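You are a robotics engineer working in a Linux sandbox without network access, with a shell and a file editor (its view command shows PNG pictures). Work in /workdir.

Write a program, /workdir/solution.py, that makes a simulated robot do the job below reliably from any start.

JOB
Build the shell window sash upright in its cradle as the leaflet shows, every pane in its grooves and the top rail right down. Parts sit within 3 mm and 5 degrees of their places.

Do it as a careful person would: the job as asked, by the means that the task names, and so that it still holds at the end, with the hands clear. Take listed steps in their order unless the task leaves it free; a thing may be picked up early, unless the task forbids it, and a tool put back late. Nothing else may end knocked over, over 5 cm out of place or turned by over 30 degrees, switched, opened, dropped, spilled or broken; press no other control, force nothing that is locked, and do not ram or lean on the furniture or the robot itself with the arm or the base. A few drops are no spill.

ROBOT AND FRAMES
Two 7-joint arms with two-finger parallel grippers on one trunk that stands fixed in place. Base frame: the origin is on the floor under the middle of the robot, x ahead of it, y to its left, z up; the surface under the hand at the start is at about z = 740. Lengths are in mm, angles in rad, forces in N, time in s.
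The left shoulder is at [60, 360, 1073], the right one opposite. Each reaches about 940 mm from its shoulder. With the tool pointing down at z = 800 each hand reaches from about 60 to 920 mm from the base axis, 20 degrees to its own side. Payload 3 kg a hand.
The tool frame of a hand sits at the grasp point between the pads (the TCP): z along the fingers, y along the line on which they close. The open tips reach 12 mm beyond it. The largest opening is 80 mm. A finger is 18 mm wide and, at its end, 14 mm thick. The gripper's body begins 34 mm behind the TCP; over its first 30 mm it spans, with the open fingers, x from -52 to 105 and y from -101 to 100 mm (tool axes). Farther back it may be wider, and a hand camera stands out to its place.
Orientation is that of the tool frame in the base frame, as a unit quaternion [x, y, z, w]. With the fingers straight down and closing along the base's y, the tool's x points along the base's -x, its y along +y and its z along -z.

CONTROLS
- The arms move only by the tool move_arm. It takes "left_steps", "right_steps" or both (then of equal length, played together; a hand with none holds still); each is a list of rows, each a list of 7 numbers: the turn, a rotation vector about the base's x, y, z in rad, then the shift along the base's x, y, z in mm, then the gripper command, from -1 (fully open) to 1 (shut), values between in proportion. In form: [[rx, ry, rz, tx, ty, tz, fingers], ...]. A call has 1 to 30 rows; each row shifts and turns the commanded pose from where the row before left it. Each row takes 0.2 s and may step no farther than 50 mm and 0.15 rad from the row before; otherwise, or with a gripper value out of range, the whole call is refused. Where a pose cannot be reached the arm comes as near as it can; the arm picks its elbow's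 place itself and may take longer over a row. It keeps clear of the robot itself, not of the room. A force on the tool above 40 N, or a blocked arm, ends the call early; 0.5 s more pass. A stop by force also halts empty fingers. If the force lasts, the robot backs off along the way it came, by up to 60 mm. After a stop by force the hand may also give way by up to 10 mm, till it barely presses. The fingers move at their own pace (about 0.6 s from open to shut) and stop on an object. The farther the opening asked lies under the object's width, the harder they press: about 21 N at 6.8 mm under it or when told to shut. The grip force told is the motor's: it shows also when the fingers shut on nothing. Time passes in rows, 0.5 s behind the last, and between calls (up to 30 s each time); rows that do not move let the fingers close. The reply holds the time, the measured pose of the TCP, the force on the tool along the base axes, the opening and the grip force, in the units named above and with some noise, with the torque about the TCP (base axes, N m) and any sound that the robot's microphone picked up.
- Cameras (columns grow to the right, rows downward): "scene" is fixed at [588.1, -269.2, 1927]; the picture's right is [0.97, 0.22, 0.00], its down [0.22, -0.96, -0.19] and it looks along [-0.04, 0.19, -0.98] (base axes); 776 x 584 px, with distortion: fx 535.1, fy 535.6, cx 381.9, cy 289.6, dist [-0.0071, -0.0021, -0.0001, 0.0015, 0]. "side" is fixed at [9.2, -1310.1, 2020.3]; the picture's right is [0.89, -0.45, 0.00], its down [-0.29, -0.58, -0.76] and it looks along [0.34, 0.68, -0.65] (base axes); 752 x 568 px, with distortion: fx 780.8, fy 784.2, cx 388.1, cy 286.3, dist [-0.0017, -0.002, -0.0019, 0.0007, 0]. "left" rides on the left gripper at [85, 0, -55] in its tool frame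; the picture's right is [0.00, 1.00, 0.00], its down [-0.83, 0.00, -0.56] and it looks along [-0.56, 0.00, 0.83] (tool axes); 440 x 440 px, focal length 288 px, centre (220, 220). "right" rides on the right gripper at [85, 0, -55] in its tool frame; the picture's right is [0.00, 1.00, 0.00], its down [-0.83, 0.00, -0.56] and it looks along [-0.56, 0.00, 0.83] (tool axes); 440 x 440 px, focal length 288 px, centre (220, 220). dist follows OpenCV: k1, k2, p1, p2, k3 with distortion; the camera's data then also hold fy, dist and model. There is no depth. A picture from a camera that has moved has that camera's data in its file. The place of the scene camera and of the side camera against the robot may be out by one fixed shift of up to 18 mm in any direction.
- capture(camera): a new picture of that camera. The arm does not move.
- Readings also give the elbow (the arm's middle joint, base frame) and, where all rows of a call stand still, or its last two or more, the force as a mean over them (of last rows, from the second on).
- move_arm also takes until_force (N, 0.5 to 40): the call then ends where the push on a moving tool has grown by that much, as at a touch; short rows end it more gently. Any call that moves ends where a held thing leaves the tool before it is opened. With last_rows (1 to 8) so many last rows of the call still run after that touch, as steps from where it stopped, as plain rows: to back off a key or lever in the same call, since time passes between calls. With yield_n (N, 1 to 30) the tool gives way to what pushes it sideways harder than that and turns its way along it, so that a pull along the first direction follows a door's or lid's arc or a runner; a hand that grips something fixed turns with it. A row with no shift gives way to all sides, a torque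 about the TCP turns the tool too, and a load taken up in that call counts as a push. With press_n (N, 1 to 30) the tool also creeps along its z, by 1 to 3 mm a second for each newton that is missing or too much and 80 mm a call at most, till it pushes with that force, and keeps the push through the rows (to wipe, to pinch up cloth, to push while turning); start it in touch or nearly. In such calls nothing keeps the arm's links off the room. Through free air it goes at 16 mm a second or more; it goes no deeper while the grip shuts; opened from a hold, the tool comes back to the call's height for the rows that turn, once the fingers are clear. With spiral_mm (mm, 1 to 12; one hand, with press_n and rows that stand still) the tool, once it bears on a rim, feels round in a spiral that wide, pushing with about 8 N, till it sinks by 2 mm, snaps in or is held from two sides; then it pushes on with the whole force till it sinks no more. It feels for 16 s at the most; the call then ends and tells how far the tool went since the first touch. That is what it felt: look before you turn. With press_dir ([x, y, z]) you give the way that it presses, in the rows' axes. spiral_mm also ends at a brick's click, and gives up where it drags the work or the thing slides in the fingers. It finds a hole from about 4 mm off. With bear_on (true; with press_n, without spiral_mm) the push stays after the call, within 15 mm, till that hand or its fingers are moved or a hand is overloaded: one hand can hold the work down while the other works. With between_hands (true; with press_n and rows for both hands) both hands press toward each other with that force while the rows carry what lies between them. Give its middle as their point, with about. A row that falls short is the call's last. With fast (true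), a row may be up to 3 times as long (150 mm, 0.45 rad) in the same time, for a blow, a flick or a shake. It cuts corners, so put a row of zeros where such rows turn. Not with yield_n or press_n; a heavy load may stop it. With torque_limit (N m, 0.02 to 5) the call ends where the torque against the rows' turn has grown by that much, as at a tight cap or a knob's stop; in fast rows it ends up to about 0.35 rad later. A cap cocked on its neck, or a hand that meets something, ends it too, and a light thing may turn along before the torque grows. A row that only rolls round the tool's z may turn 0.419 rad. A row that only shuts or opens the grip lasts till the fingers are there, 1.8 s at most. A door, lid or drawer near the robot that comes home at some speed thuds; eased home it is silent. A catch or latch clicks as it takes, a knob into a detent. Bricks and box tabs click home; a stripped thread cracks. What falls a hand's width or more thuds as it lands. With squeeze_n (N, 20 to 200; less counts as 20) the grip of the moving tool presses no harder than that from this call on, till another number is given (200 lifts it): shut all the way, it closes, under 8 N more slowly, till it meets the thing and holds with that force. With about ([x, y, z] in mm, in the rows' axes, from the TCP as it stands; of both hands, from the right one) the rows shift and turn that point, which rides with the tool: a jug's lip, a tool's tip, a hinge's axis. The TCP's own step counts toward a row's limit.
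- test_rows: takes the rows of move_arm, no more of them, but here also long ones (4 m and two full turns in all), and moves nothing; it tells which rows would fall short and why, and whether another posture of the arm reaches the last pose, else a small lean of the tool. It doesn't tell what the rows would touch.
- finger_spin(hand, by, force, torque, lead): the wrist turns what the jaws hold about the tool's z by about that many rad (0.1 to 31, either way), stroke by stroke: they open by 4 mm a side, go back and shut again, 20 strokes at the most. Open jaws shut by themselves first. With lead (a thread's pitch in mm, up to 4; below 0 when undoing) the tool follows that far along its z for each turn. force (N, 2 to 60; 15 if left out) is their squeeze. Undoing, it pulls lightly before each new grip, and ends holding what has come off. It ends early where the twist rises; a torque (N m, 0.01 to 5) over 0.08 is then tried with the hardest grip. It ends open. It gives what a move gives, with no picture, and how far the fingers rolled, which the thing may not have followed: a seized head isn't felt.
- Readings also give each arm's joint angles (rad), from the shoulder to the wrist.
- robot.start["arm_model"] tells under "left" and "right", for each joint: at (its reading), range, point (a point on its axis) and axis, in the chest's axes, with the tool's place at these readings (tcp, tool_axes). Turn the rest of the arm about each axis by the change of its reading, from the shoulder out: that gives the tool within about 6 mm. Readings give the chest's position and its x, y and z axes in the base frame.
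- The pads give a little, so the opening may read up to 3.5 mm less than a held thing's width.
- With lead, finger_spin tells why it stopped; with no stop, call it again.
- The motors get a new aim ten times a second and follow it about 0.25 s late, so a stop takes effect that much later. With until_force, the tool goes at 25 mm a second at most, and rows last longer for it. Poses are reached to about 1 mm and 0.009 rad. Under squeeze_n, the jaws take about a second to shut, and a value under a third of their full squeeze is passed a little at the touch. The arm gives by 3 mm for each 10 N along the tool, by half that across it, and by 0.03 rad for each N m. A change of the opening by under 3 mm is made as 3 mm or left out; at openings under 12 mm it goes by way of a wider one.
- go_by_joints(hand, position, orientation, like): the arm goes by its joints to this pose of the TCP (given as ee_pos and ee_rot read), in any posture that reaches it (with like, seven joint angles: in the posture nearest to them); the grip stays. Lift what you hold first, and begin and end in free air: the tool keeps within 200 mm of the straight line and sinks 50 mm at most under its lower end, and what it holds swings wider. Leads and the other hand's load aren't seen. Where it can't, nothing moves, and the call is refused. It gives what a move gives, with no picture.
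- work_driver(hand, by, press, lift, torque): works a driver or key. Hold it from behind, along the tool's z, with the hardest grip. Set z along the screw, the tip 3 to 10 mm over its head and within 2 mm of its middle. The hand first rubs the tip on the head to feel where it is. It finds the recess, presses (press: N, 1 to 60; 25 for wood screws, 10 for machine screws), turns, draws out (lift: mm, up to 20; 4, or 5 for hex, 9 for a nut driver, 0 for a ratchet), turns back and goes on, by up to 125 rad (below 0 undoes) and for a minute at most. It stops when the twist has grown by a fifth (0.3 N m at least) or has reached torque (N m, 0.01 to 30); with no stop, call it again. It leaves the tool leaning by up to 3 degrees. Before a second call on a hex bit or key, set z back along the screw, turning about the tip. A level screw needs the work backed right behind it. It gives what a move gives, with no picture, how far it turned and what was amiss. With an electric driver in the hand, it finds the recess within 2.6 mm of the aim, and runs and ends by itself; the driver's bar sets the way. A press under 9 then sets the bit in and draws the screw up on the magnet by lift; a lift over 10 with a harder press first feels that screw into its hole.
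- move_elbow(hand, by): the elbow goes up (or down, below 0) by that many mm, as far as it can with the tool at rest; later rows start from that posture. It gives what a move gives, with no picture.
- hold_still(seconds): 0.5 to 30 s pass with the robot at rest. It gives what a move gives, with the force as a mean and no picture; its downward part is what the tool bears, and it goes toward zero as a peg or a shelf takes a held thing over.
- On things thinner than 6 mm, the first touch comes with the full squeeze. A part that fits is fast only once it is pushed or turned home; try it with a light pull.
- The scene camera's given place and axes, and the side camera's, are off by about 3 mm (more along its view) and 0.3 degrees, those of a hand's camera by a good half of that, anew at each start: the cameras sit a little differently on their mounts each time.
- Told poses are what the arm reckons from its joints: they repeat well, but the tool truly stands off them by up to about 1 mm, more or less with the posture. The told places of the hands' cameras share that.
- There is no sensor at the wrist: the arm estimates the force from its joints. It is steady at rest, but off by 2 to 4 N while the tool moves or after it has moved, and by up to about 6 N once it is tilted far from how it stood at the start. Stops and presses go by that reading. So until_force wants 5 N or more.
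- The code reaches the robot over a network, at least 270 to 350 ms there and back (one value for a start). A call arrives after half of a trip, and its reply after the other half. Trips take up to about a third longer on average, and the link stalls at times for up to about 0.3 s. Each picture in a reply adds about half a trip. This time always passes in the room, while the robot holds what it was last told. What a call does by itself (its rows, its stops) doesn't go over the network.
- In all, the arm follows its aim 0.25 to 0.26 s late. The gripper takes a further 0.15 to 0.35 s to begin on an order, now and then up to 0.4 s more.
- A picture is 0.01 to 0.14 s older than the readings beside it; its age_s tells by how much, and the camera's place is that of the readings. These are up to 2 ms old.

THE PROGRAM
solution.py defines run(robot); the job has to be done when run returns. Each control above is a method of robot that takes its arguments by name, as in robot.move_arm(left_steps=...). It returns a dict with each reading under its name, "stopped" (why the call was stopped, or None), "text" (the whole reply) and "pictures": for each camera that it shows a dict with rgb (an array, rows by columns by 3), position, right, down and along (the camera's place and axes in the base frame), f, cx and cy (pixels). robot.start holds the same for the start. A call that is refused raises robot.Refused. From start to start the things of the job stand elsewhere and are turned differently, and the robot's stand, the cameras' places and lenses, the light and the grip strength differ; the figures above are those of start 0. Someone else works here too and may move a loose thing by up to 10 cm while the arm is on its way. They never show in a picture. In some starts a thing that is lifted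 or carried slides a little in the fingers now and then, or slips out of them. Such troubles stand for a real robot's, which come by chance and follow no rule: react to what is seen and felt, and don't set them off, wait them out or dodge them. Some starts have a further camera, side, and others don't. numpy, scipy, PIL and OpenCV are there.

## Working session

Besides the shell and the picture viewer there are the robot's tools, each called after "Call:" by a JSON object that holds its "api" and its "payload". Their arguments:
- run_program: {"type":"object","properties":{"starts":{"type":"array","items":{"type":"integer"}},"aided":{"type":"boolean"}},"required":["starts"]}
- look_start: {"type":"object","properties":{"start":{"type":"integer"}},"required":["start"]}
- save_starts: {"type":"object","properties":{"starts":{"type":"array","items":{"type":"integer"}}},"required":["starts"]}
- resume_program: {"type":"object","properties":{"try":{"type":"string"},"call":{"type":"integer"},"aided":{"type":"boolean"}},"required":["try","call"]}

Start 0 reads:
time: 0.0
left_ee_pos: [562.6, 288.6, 1028.0]
left_ee_rot: [0.0, 1.0, 0.0, 0.0]
left_ft_force: [0.0, 0.0, 0.0]
left_wrist_torque: [0.0, 0.0, 0.0]
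left_grip_width: 79.9
left_grip_force: 0.1
left_joint angles: [0.094, -0.068, 0.047, 2.267, 0.003, 0.942, 0.14]
left_elbow: [120.0, 349.9, 1394.0]
right_ee_pos: [515.2, -117.8, 1032.2]
right_ee_rot: [0.0, 1.0, 0.0, 0.0]
right_ft_force: [0.0, 0.0, 0.0]
right_wrist_torque: [0.0, 0.0, 0.0]
right_grip_width: 79.9
right_grip_force: 0.0
right_joint angles: [0.396, -0.052, 0.093, 2.236, 0.005, 0.958, 0.483]
right_elbow: [118.0, -328.1, 1392.9]
chest position: [-0.0, -0.2, 1073.0]
chest axes: [[1.0, 0.0, 0.0], [0.0, 1.0, 0.0], [0.0, 0.0, 1.0]]
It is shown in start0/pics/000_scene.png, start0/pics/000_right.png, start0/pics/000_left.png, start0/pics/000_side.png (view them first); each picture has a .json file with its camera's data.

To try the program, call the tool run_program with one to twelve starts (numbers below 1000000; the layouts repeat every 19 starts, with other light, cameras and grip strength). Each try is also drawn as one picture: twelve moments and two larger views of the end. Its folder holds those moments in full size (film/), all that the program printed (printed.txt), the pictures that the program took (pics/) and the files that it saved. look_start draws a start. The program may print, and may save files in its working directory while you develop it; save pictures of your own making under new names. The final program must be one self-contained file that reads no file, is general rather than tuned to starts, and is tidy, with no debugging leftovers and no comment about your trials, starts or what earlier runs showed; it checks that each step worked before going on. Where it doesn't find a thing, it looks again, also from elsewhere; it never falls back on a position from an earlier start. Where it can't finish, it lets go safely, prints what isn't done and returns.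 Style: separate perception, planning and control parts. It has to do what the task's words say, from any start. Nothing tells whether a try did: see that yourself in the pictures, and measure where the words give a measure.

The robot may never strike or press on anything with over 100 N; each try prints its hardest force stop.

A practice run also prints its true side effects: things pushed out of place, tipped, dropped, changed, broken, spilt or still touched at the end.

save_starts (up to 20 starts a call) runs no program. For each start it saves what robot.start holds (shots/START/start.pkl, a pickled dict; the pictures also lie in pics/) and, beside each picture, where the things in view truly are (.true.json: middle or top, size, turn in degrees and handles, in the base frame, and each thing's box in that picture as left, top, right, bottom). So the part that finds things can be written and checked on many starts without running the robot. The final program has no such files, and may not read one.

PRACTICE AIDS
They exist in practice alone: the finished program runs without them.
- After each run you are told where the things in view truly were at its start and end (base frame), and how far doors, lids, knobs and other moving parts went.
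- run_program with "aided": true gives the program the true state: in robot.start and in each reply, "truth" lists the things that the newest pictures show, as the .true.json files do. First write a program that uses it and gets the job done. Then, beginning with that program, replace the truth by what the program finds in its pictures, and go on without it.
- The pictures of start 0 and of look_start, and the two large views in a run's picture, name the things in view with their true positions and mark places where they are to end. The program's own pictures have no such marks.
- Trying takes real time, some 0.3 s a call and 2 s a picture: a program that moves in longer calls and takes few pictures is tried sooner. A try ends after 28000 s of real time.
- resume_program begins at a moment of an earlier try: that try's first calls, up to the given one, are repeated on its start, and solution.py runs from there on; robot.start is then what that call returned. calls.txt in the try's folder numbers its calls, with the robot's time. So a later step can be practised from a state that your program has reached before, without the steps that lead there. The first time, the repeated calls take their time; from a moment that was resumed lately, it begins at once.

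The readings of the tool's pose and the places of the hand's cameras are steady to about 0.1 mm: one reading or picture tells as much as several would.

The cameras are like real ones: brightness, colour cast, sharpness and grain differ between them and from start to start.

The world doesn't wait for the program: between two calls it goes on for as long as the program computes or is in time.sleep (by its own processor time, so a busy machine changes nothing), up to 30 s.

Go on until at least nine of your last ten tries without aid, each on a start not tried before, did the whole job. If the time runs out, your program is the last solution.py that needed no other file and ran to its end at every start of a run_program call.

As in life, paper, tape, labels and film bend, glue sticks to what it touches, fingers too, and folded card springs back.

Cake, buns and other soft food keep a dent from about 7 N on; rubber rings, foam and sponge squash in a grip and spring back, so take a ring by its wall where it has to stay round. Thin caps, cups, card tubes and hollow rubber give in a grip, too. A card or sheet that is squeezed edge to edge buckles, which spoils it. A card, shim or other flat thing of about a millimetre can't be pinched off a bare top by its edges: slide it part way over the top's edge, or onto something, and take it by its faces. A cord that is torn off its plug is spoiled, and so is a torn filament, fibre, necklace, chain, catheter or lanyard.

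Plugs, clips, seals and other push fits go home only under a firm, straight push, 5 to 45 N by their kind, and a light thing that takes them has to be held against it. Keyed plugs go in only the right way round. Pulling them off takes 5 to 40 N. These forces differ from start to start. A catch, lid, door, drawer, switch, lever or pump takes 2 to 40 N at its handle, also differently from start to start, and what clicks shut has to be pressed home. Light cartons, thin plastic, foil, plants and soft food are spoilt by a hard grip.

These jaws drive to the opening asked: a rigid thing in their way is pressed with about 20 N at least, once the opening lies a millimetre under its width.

```bash
cd /workdir; ls -laR . | head -50; cat start0/pics/*.json; nproc; free -g; python3 -c "import sys; print(sys.version)"; pip list 2>/dev/null
```

```text
.:
total 16
drwxr-xr-x  4 agent agent 4096 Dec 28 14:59 .
drwxr-xr-x 22 root  root  4096 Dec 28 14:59 ..
drwxr-xr-x  2 agent agent 4096 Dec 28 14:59 pics
drwxr-xr-x  3 agent agent 4096 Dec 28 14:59 start0

./pics:
total 8
drwxr-xr-x 2 agent agent 4096 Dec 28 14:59 .
drwxr-xr-x 4 agent agent 4096 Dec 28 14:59 ..

./start0:
total 12
drwxr-xr-x 3 agent agent 4096 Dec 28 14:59 .
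drwxr-xr-x 4 agent agent 4096 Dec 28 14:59 ..
drwxr-xr-x 2 agent agent 4096 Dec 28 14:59 pics

./start0/pics:
total 1820
drwxr-xr-x 2 agent agent   4096 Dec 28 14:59 .
drwxr-xr-x 3 agent agent   4096 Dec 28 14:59 ..
-rw-r--r-- 1 agent agent    193 Jan  1  1970 000_left.json
-rw-r--r-- 1 agent agent 293344 Jan  1  1970 000_left.png
-rw-r--r-- 1 agent agent    194 Jan  1  1970 000_right.json
-rw-r--r-- 1 agent agent 276853 Jan  1  1970 000_right.png
-rw-r--r-- 1 agent agent    272 Jan  1  1970 000_scene.json
-rw-r--r-- 1 agent agent 664552 Jan  1  1970 000_scene.png
-rw-r--r-- 1 agent agent    273 Jan  1  1970 000_side.json
-rw-r--r-- 1 agent agent 595431 Jan  1  1970 000_side.png
{"position": [478.3, 288.4, 1083.3], "right": [-0.0002, 1.0, 0.0002], "down": [0.8282, 0.0001, 0.5606], "along": [0.5606, 0.0002, -0.8282], "f": 288.5, "cx": 220.0, "cy": 220.0, "age_s": 0.043}{"position": [429.8, -118.1, 1087.6], "right": [-0.0001, 1.0, -0.0003], "down": [0.8278, 0.0003, 0.561], "along": [0.561, -0.0002, -0.8278], "f": 288.5, "cx": 220.0, "cy": 220.0, "age_s": 0.044}{"position": [588.1, -269.2, 1927.0], "right": [0.975, 0.2221, 0.0], "down": [0.218, -0.9573, -0.19], "along": [-0.0422, 0.1852, -0.9818], "f": 535.1, "cx": 381.9, "cy": 289.6, "fy": 535.6, "dist": [-0.0071, -0.0021, -0.0001, 0.0015, 0], "model": "radial", "age_s": 0.021}{"position": [9.2, -1310.1, 2020.3], "right": [0.8947, -0.4466, 0.0], "down": [-0.2896, -0.5802, -0.7613], "along": [0.34, 0.6812, -0.6484], "f": 780.8, "cx": 388.1, "cy": 286.3, "fy": 784.2, "dist": [-0.0017, -0.002, -0.0019, 0.0007, 0], "model": "radial", "age_s": 0.032}2
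               total        used        free      shared  buff/cache   available
Mem:               3           0           3           0           0           3
Swap:              0           0           0
3.13.15 (main, Aug  5 2026, 12:25:43) [GCC 15.3.0]
```

View /workdir/start0/pics/000_scene.png

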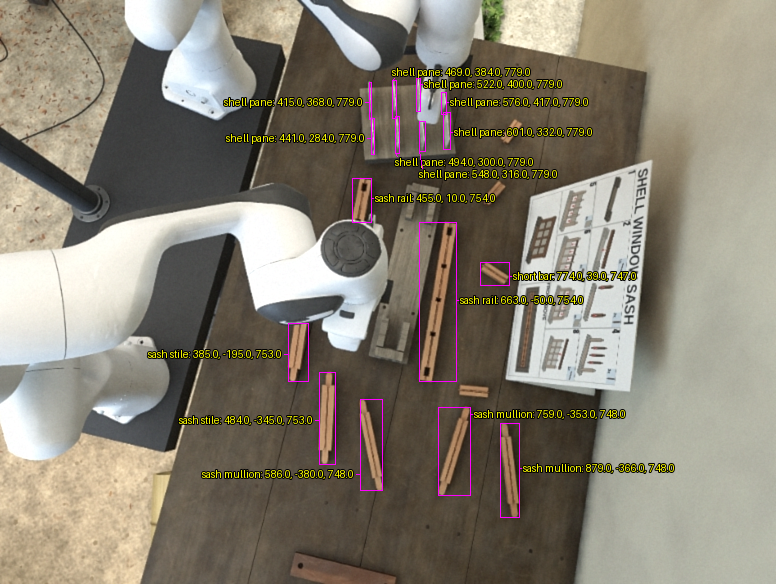

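View /workdir/start0/pics/000_side.png

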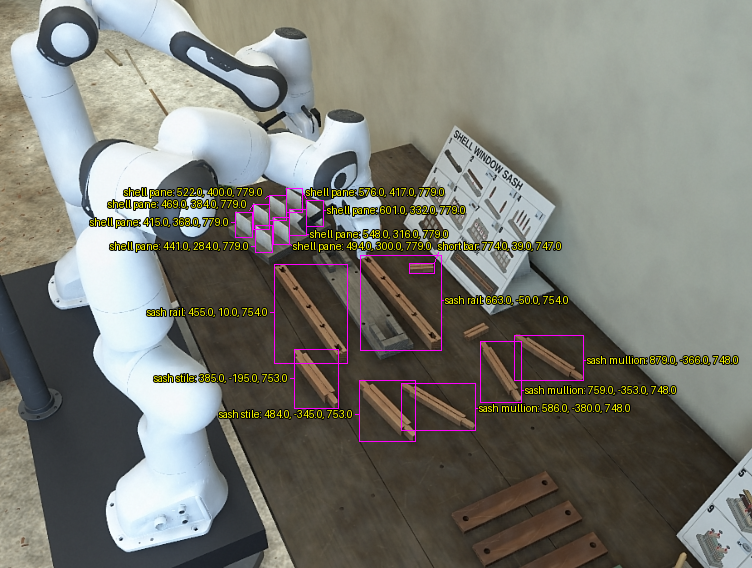

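View /workdir/start0/pics/000_left.png

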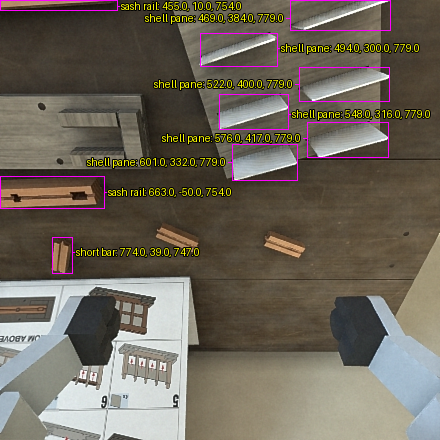

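View /workdir/start0/pics/000_right.png

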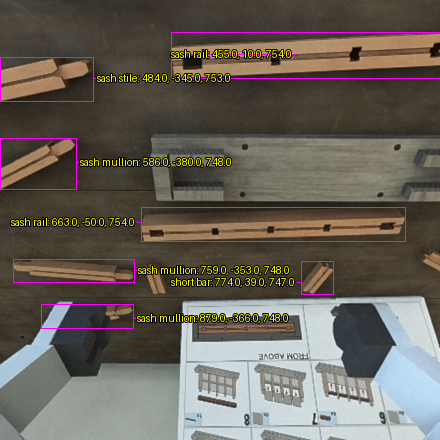

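Call:
{"api": "save_starts", "payload": {"starts": [0,1,2,3,4,5,6,7,8,9,10,11,12,13,14,15,16,17,18]}}

```text
shots/0: start.pkl, pics/000_scene.true.json, pics/000_right.true.json, pics/000_left.true.json, pics/000_side.true.json
shots/1: start.pkl, pics/000_scene.true.json, pics/000_right.true.json, pics/000_left.true.json, pics/000_side.true.json
shots/2: start.pkl, pics/000_scene.true.json, pics/000_right.true.json, pics/000_left.true.json, pics/000_side.true.json
shots/3: start.pkl, pics/000_scene.true.json, pics/000_right.true.json, pics/000_left.true.json, pics/000_side.true.json
shots/4: start.pkl, pics/000_scene.true.json, pics/000_right.true.json, pics/000_left.true.json, pics/000_side.true.json
shots/5: start.pkl, pics/000_scene.true.json, pics/000_right.true.json, pics/000_left.true.json, pics/000_side.true.json
shots/6: start.pkl, pics/000_scene.true.json, pics/000_right.true.json, pics/000_left.true.json, pics/000_side.true.json
shots/7: start.pkl, pics/000_scene.true.json, pics/000_right.true.json, pics/000_left.true.json, pics/000_side.true.json
shots/8: start.pkl, pics/000_scene.true.json, pics/000_right.true.json, pics/000_left.true.json, pics/000_side.true.json
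shots/9: start.pkl, pics/000_scene.true.json, pics/000_right.true.json, pics/000_left.true.json, pics/000_side.true.json
shots/10: start.pkl, pics/000_scene.true.json, pics/000_right.true.json, pics/000_left.true.json, pics/000_side.true.json
shots/11: start.pkl, pics/000_scene.true.json, pics/000_right.true.json, pics/000_left.true.json, pics/000_side.true.json
shots/12: start.pkl, pics/000_scene.true.json, pics/000_right.true.json, pics/000_left.true.json, pics/000_side.true.json
shots/13: start.pkl, pics/000_scene.true.json, pics/000_right.true.json, pics/000_left.true.json, pics/000_side.true.json
shots/14: start.pkl, pics/000_scene.true.json, pics/000_right.true.json, pics/000_left.true.json, pics/000_side.true.json
shots/15: start.pkl, pics/000_scene.true.json, pics/000_right.true.json, pics/000_left.true.json, pics/000_side.true.json
shots/16: start.pkl, pics/000_scene.true.json, pics/000_right.true.json, pics/000_left.true.json, pics/000_side.true.json
shots/17: start.pkl, pics/000_scene.true.json, pics/000_right.true.json, pics/000_left.true.json, pics/000_side.true.json
shots/18: start.pkl, pics/000_scene.true.json, pics/000_right.true.json, pics/000_left.true.json, pics/000_side.true.json
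```

```bash
cd /workdir; ls -R shots | head -40; python3 -c "
import numpy, scipy, cv2, PIL; print(numpy.__version__, scipy.__version__, cv2.__version__, PIL.__version__)"; python3 -c "import matplotlib; print(matplotlib.__version__)"; which gcc g++
```

```text
shots:
0
1
10
11
12
13
14
15
16
17
18
2
3
4
5
6
7
8
9

shots/0:
pics
start.pkl

shots/0/pics:
000_left.json
000_left.png
000_left.true.json
000_right.json
000_right.png
000_right.true.json
000_scene.json
000_scene.png
000_scene.true.json
000_side.json
000_side.png
000_side.true.json

shots/1:
2.3.5 1.16.1 4.12.0 12.3.0Traceback (most recent call last):
  File "<string>", line 1, in <module>
    import matplotlib; print(matplotlib.__version__)
    ^^^^^^^^^^^^^^^^^
ModuleNotFoundError: No module named 'matplotlib'
which: no gcc in (/usr/local/sbin:/usr/local/bin:/usr/sbin:/usr/bin:/sbin:/bin)
which: no g++ in (/usr/local/sbin:/usr/local/bin:/usr/sbin:/usr/bin:/sbin:/bin)
```

```bash
cd /workdir; cat shots/0/pics/000_scene.true.json; echo; cat shots/0/pics/000_left.true.json; echo; python3 -c "
import pickle
d=pickle.load(open('shots/0/start.pkl','rb'))
for k,v in d.items():
    if k=='pictures':
        for c,p in v.items(): print(c,{a:(b if a!='rgb' else b.shape) for a,b in p.items()})
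    else: print(k,v)
"
```

```text
{"time_s": 0.0, "things": [{"name": "sash rail", "centre": [455.0, 10.0, 754.0], "size": [352.0, 26.0, 28.0], "yaw": -87.0, "tilt": 0, "foot_top_z": [740.0, 768.0], "box": [352, 178, 371, 222]}, {"name": "sash rail", "centre": [663.0, -50.0, 754.0], "size": [352.0, 26.0, 28.0], "yaw": -88.0, "tilt": 0, "foot_top_z": [740.0, 768.0], "box": [419, 222, 456, 381]}, {"name": "sash stile", "centre": [385.0, -195.0, 753.0], "size": [187.0, 26.0, 26.0], "yaw": 96.0, "tilt": 0, "foot_top_z": [740.0, 766.0], "box": [288, 323, 308, 381]}, {"name": "sash mullion", "centre": [586.0, -380.0, 748.0], "size": [187.0, 20.0, 16.0], "yaw": -65.0, "tilt": 0, "foot_top_z": [740.0, 756.0], "box": [360, 399, 382, 490]}, {"name": "sash mullion", "centre": [879.0, -366.0, 748.0], "size": [187.0, 20.0, 16.0], "yaw": 107.0, "tilt": 0, "foot_top_z": [740.0, 756.0], "box": [500, 423, 519, 517]}, {"name": "sash mullion", "centre": [759.0, -353.0, 748.0], "size": [187.0, 20.0, 16.0], "yaw": -96.0, "tilt": 0, "foot_top_z": [740.0, 756.0], "box": [438, 407, 470, 495]}, {"name": "sash stile", "centre": [484.0, -345.0, 753.0], "size": [187.0, 26.0, 26.0], "yaw": -79.0, "tilt": 0, "foot_top_z": [740.0, 766.0], "box": [319, 372, 335, 464]}, {"name": "shell pane", "centre": [415.0, 368.0, 779.0], "size": [66.0, 66.0, 1.0], "yaw": -73.0, "tilt": 88, "foot_top_z": [746.0, 812.0], "box": [369, 82, 371, 119]}, {"name": "shell pane", "centre": [441.0, 284.0, 779.0], "size": [66.0, 66.0, 1.0], "yaw": -73.0, "tilt": 88, "foot_top_z": [746.0, 812.0], "box": [371, 118, 374, 154]}, {"name": "shell pane", "centre": [469.0, 384.0, 779.0], "size": [66.0, 66.0, 1.0], "yaw": -73.0, "tilt": 88, "foot_top_z": [746.0, 812.0], "box": [392, 80, 396, 118]}, {"name": "shell pane", "centre": [494.0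, 300.0, 779.0], "size": [66.0, 66.0, 1.0], "yaw": -73.0, "tilt": 88, "foot_top_z": [746.0, 812.0], "box": [395, 116, 399, 153]}, {"name": "shell pane", "centre": [522.0, 400.0, 779.0], "size": [66.0, 66.0, 1.0], "yaw": -73.0, "tilt": 88, "foot_top_z": [746.0, 812.0], "box": [416, 78, 420, 111]}, {"name": "shell pane", "centre": [548.0, 316.0, 779.0], "size": [66.0, 66.0, 1.0], "yaw": -73.0, "tilt": 88, "foot_top_z": [746.0, 812.0], "box": [419, 121, 425, 151]}, {"name": "shell pane", "centre": [576.0, 417.0, 779.0], "size": [66.0, 66.0, 1.0], "yaw": -73.0, "tilt": 88, "foot_top_z": [746.0, 812.0], "box": [441, 92, 446, 114]}, {"name": "shell pane", "centre": [601.0, 332.0, 779.0], "size": [66.0, 66.0, 1.0], "yaw": -73.0, "tilt": 88, "foot_top_z": [746.0, 812.0], "box": [443, 112, 450, 149]}, {"name": "short bar", "centre": [774.0, 39.0, 747.0], "size": [65.0, 20.0, 14.0], "yaw": 158.0, "tilt": 0, "foot_top_z": [740.0, 754.0], "box": [480, 262, 509, 285]}]}
{"time_s": 0.0, "things": [{"name": "sash rail", "centre": [455.0, 10.0, 754.0], "size": [352.0, 26.0, 28.0], "yaw": -87.0, "tilt": 0, "foot_top_z": [740.0, 768.0], "box": [0, 0, 117, 10]}, {"name": "sash rail", "centre": [663.0, -50.0, 754.0], "size": [352.0, 26.0, 28.0], "yaw": -88.0, "tilt": 0, "foot_top_z": [740.0, 768.0], "box": [0, 176, 104, 208]}, {"name": "sash stile", "centre": [385.0, -195.0, 753.0], "size": [187.0, 26.0, 26.0], "yaw": 96.0, "tilt": 0, "foot_top_z": [740.0, 766.0]}, {"name": "sash mullion", "centre": [586.0, -380.0, 748.0], "size": [187.0, 20.0, 16.0], "yaw": -65.0, "tilt": 0, "foot_top_z": [740.0, 756.0]}, {"name": "sash mullion", "centre": [879.0, -366.0, 748.0], "size": [187.0, 20.0, 16.0], "yaw": 107.0, "tilt": 0, "foot_top_z": [740.0, 756.0]}, {"name": "sash mullion", "centre": [759.0,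 -353.0, 748.0], "size": [187.0, 20.0, 16.0], "yaw": -96.0, "tilt": 0, "foot_top_z": [740.0, 756.0]}, {"name": "sash stile", "centre": [484.0, -345.0, 753.0], "size": [187.0, 26.0, 26.0], "yaw": -79.0, "tilt": 0, "foot_top_z": [740.0, 766.0]}, {"name": "shell pane", "centre": [415.0, 368.0, 779.0], "size": [66.0, 66.0, 1.0], "yaw": -73.0, "tilt": 88, "foot_top_z": [746.0, 812.0]}, {"name": "shell pane", "centre": [441.0, 284.0, 779.0], "size": [66.0, 66.0, 1.0], "yaw": -73.0, "tilt": 88, "foot_top_z": [746.0, 812.0]}, {"name": "shell pane", "centre": [469.0, 384.0, 779.0], "size": [66.0, 66.0, 1.0], "yaw": -73.0, "tilt": 88, "foot_top_z": [746.0, 812.0], "box": [290, 0, 390, 30]}, {"name": "shell pane", "centre": [494.0, 300.0, 779.0], "size": [66.0, 66.0, 1.0], "yaw": -73.0, "tilt": 88, "foot_top_z": [746.0, 812.0], "box": [200, 33, 277, 66]}, {"name": "shell pane", "centre": [522.0, 400.0, 779.0], "size": [66.0, 66.0, 1.0], "yaw": -73.0, "tilt": 88, "foot_top_z": [746.0, 812.0], "box": [299, 67, 389, 101]}, {"name": "shell pane", "centre": [548.0, 316.0, 779.0], "size": [66.0, 66.0, 1.0], "yaw": -73.0, "tilt": 88, "foot_top_z": [746.0, 812.0], "box": [219, 94, 288, 129]}, {"name": "shell pane", "centre": [576.0, 417.0, 779.0], "size": [66.0, 66.0, 1.0], "yaw": -73.0, "tilt": 88, "foot_top_z": [746.0, 812.0], "box": [307, 122, 388, 157]}, {"name": "shell pane", "centre": [601.0, 332.0, 779.0], "size": [66.0, 66.0, 1.0], "yaw": -73.0, "tilt": 88, "foot_top_z": [746.0, 812.0], "box": [232, 144, 297, 180]}, {"name": "short bar", "centre": [774.0, 39.0, 747.0], "size": [65.0, 20.0, 14.0], "yaw": 158.0, "tilt": 0, "foot_top_z": [740.0, 754.0], "box": [52, 237, 72, 273]}]}
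stopped None
text time: 0.0
left_ee_pos: [562.6, 288.6, 1028.0]
left_ee_rot: [0.0, 1.0, 0.0, 0.0]
left_ft_force: [0.0, 0.0, 0.0]
left_wrist_torque: [0.0, 0.0, 0.0]
left_grip_width: 79.9
left_grip_force: 0.1
left_joint angles: [0.094, -0.068, 0.047, 2.267, 0.003, 0.942, 0.14]
left_elbow: [120.0, 349.9, 1394.0]
right_ee_pos: [515.2, -117.8, 1032.2]
right_ee_rot: [0.0, 1.0, 0.0, 0.0]
right_ft_force: [0.0, 0.0, 0.0]
right_wrist_torque: [0.0, 0.0, 0.0]
right_grip_width: 79.9
right_grip_force: 0.0
right_joint angles: [0.396, -0.052, 0.093, 2.236, 0.005, 0.958, 0.483]
right_elbow: [118.0, -328.1, 1392.9]
chest position: [-0.0, -0.2, 1073.0]
chest axes: [[1.0, 0.0, 0.0], [0.0, 1.0, 0.0], [0.0, 0.0, 1.0]]
time 0.0
left_ee_pos [562.6, 288.6, 1028.0]
left_ee_rot [0.0, 1.0, 0.0, 0.0]
left_ft_force [0.0, 0.0, 0.0]
left_wrist_torque [0.0, 0.0, 0.0]
left_grip_width 79.9
left_grip_force 0.1
left_joint angles [0.094, -0.068, 0.047, 2.267, 0.003, 0.942, 0.14]
left_elbow [120.0, 349.9, 1394.0]
right_ee_pos [515.2, -117.8, 1032.2]
right_ee_rot [0.0, 1.0, 0.0, 0.0]
right_ft_force [0.0, 0.0, 0.0]
right_wrist_torque [0.0, 0.0, 0.0]
right_grip_width 79.9
right_grip_force 0.0
right_joint angles [0.396, -0.052, 0.093, 2.236, 0.005, 0.958, 0.483]
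right_elbow [118.0, -328.1, 1392.9]
chest position [-0.0, -0.2, 1073.0]
chest axes [[1.0, 0.0, 0.0], [0.0, 1.0, 0.0], [0.0, 0.0, 1.0]]
scene {'position': array([ 588.1, -269.2, 1927. ]), 'right': array([0.975 , 0.2221, 0.    ]), 'down': array([ 0.218 , -0.9573, -0.19  ]), 'along': array([-0.0422,  0.1852, -0.9818]), 'f': 535.1, 'cx': 381.9, 'cy': 289.6, 'fy': 535.6, 'dist': array([-0.0071, -0.0021, -0.0001,  0.0015,  0.    ]), 'model': 'radial', 'age_s': 0.021, 'rgb': (584, 776, 3)}
right {'position': array([ 429.8, -118.1, 1087.6]), 'right': array([-1.e-04,  1.e+00, -3.e-04]), 'down': array([8.278e-01, 3.000e-04, 5.610e-01]), 'along': array([ 5.610e-01, -2.000e-04, -8.278e-01]), 'f': 288.5, 'cx': 220.0, 'cy': 220.0, 'age_s': 0.044, 'rgb': (440, 440, 3)}
left {'position': array([ 478.3,  288.4, 1083.3]), 'right': array([-2.e-04,  1.e+00,  2.e-04]), 'down': array([8.282e-01, 1.000e-04, 5.606e-01]), 'along': array([ 5.606e-01,  2.000e-04, -8.282e-01]), 'f': 288.5, 'cx': 220.0, 'cy': 220.0, 'age_s': 0.043, 'rgb': (440, 440, 3)}
side {'position': array([    9.2, -1310.1,  2020.3]), 'right': array([ 0.8947, -0.4466,  0.    ]), 'down': array([-0.2896, -0.5802, -0.7613]), 'along': array([ 0.34  ,  0.6812, -0.6484]), 'f': 780.8, 'cx': 388.1, 'cy': 286.3, 'fy': 784.2, 'dist': array([-0.0017, -0.002 , -0.0019,  0.0007,  0.    ]), 'model': 'radial', 'age_s': 0.032, 'rgb': (568, 752, 3)}
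arm_model {'left': {'at': [0.09407, -0.06877, 0.04712, 2.26771, 0.00332, 0.943, 0.13893], 'range': [[-2.86234, 2.86234], [-1.72788, 1.72788], [-2.86234, 2.86234], [0.10472, 3.03687], [-2.86234, 2.86234], [-0.57596, 3.12414], [-3.64774, 2.07694]], 'point': [[60.0, 360.0, 0.0], [60.0, 360.0, 0.0], [38.4, 362.0, 315.3], [119.9, 350.4, 320.9], [475.6, 300.5, 162.0], [475.6, 300.5, 162.0], [562.7, 288.3, 54.9]], 'axis': [[0.0, 0.0, -1.0], [0.0939, 0.9956, 0.0], [0.0684, -0.0064, -0.9976], [0.1406, 0.9901, 0.0032], [-0.8013, 0.1119, 0.5877], [0.1386, 0.9904, 0.0005], [0.0004, -0.0006, 1.0]], 'slides': [False, False, False, False, False, False, False], 'tcp': [562.6, 288.4, -45.1], 'tool_axes': [[-1.0, 0.0001, 0.0004], [0.0001, 1.0, 0.0006], [-0.0004, 0.0006, -1.0]]}, 'right': {'at': [0.39584, -0.05201, 0.0918, 2.23594, 0.00593, 0.95731, 0.48415], 'range': [[-2.86234, 2.86234], [-1.72788, 1.72788], [-2.86234, 2.86234], [0.10472, 3.03687], [-2.86234, 2.86234], [-0.57596, 3.12414], [-3.64774, 2.07694]], 'point': [[60.0, -360.0, 0.0], [60.0, -360.0, 0.0], [44.8, -366.3, 315.6], [117.6, -327.7, 319.8], [437.3, -159.0, 166.3], [437.3, -159.0, 166.3], [515.2, -118.0, 59.3]], 'axis': [[0.0, 0.0, 1.0], [-0.3856, 0.9227, 0.0], [-0.0479, -0.02, 0.9986], [-0.4685, 0.8835, -0.0048], [0.7237, 0.3807, -0.5756], [-0.4654, 0.8851, 0.0001], [0.0, 0.0002, -1.0]], 'slides': [False, False, False, False, False, False, False], 'tcp': [515.2, -118.0, -40.7], 'tool_axes': [[-1.0, 0.0, 0.0], [0.0, 1.0, 0.0002], [0.0, 0.0002, -1.0]]}}
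```

```bash
cd /workdir; mkdir -p v; python3 -c "
import cv2,numpy as np,pickle
ims=[]
for s in range(19):
    d=pickle.load(open(f'shots/{s}/start.pkl','rb'))
    im=d['pictures']['scene']['rgb'][:,:,::-1].copy()
    print(s,im.shape,d['pictures'].keys(),d['pictures']['scene']['position'],d['pictures']['scene']['f'],d['left_ee_pos'],d['right_ee_pos'], d['chest position'])
    im=cv2.resize(im,(776,584))
    cv2.putText(im,str(s),(10,40),0,1.4,(0,255,255),3)
    ims.append(im)
ims.append(ims[0]*0)
for k in range(5):
    cv2.imwrite(f'v/sheet{k}.png',np.vstack([np.hstack(ims[4*k:4*k+2]),np.hstack(ims[4*k+2:4*k+4])]))
"
```

```text
0 (584, 776, 3) dict_keys(['scene', 'right', 'left', 'side']) [ 588.1 -269.2 1927. ] 535.1 [562.6, 288.6, 1028.0] [515.2, -117.8, 1032.2] [-0.0, -0.2, 1073.0]
1 (584, 776, 3) dict_keys(['scene', 'right', 'left', 'side']) [ 813.4  258.2 1868.4] 628.3 [517.1, 279.3, 1069.2] [481.9, -59.1, 1027.9] [-0.1, 0.0, 1073.1]
2 (584, 776, 3) dict_keys(['scene', 'right', 'left', 'side']) [ 893.8   30.4 1891.9] 688.7 [575.8, 273.8, 987.7] [666.0, -201.2, 1027.0] [-0.1, 0.1, 1072.9]
3 (584, 776, 3) dict_keys(['scene', 'right', 'left', 'side']) [ 805.9  122.2 1828.6] 668.2 [467.9, 316.8, 1091.9] [408.5, -39.2, 1060.0] [-0.0, 0.2, 1073.0]
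4 (584, 776, 3) dict_keys(['scene', 'right', 'left', 'side']) [ 421.9 -164.8 1834.6] 589.5 [488.0, 226.2, 1056.0] [547.4, -175.0, 1010.4] [-0.1, -0.2, 1072.9]
5 (584, 776, 3) dict_keys(['scene', 'right', 'left', 'side']) [ 184.3  206.  2201.8] 727.5 [482.7, 44.2, 1029.2] [502.8, -376.1, 1075.1] [-0.0, -0.1, 1073.1]
6 (584, 776, 3) dict_keys(['scene', 'right', 'left', 'side']) [ 163.3 -115.5 2195.2] 780.1 [609.0, 238.1, 1015.7] [545.1, -248.9, 1057.8] [-0.0, -0.0, 1073.0]
7 (584, 776, 3) dict_keys(['scene', 'right', 'left', 'side']) [ 934.5 -249.2 2238. ] 780.1 [500.3, 190.3, 1008.0] [521.4, -197.4, 1001.9] [-0.1, 0.1, 1073.0]
8 (584, 776, 3) dict_keys(['scene', 'right', 'left', 'side']) [ 284.9 -177.6 1901.4] 624.2 [563.0, 175.8, 1044.4] [627.0, -267.2, 1054.5] [-0.1, -0.1, 1073.0]
9 (584, 776, 3) dict_keys(['scene', 'right', 'left', 'side']) [ 355.4 -321.6 1841.4] 599.0 [462.2, 343.9, 1044.2] [406.0, -60.2, 1076.2] [0.1, 0.2, 1073.0]
10 (584, 776, 3) dict_keys(['scene', 'right', 'left', 'side']) [ 742.9 -204.8 2216. ] 696.3 [632.1, 275.1, 1063.7] [528.2, -245.4, 1068.0] [0.0, -0.2, 1073.0]
11 (584, 776, 3) dict_keys(['scene', 'right', 'left', 'side']) [ 214.4 -175.7 1848.5] 660.3 [599.7, 277.1, 1005.4] [559.6, -158.1, 1026.5] [0.1, 0.1, 1072.8]
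12 (584, 776, 3) dict_keys(['scene', 'right', 'left', 'side']) [ 408.1  209.9 1880. ] 702.8 [511.1, 334.3, 1082.1] [641.1, -206.8, 1008.3] [0.0, 0.0, 1072.8]
13 (584, 776, 3) dict_keys(['scene', 'right', 'left', 'side']) [ 617.3  -85.  1912. ] 475.7 [561.9, 340.5, 1009.8] [506.9, -109.9, 1037.9] [0.0, -0.1, 1073.0]
14 (584, 776, 3) dict_keys(['scene', 'right', 'left', 'side']) [ 825.4  254.4 2198.7] 689.0 [493.3, 224.6, 997.5] [580.8, -180.8, 1095.4] [0.0, 0.0, 1073.1]
15 (584, 776, 3) dict_keys(['scene', 'right', 'left', 'side']) [ 931.4  111.4 1868.2] 663.2 [518.0, 263.4, 1025.9] [527.6, -143.0, 1032.2] [0.1, 0.2, 1073.1]
16 (584, 776, 3) dict_keys(['scene', 'right', 'left', 'side']) [ 871.1 -122.8 1813.5] 653.3 [534.3, 237.3, 997.1] [627.7, -265.3, 1096.9] [-0.1, 0.1, 1073.0]
17 (584, 776, 3) dict_keys(['scene', 'right', 'left', 'side']) [ 555.5 -289.9 1857.7] 590.0 [503.4, 308.2, 996.5] [569.3, -210.7, 1031.2] [0.0, -0.0, 1073.0]
18 (584, 776, 3) dict_keys(['scene', 'right', 'left', 'side']) [ 292.4 -269.4 1892.3] 597.8 [511.2, 311.5, 1093.6] [485.4, -182.6, 1013.2] [-0.0, 0.0, 1072.9]
```

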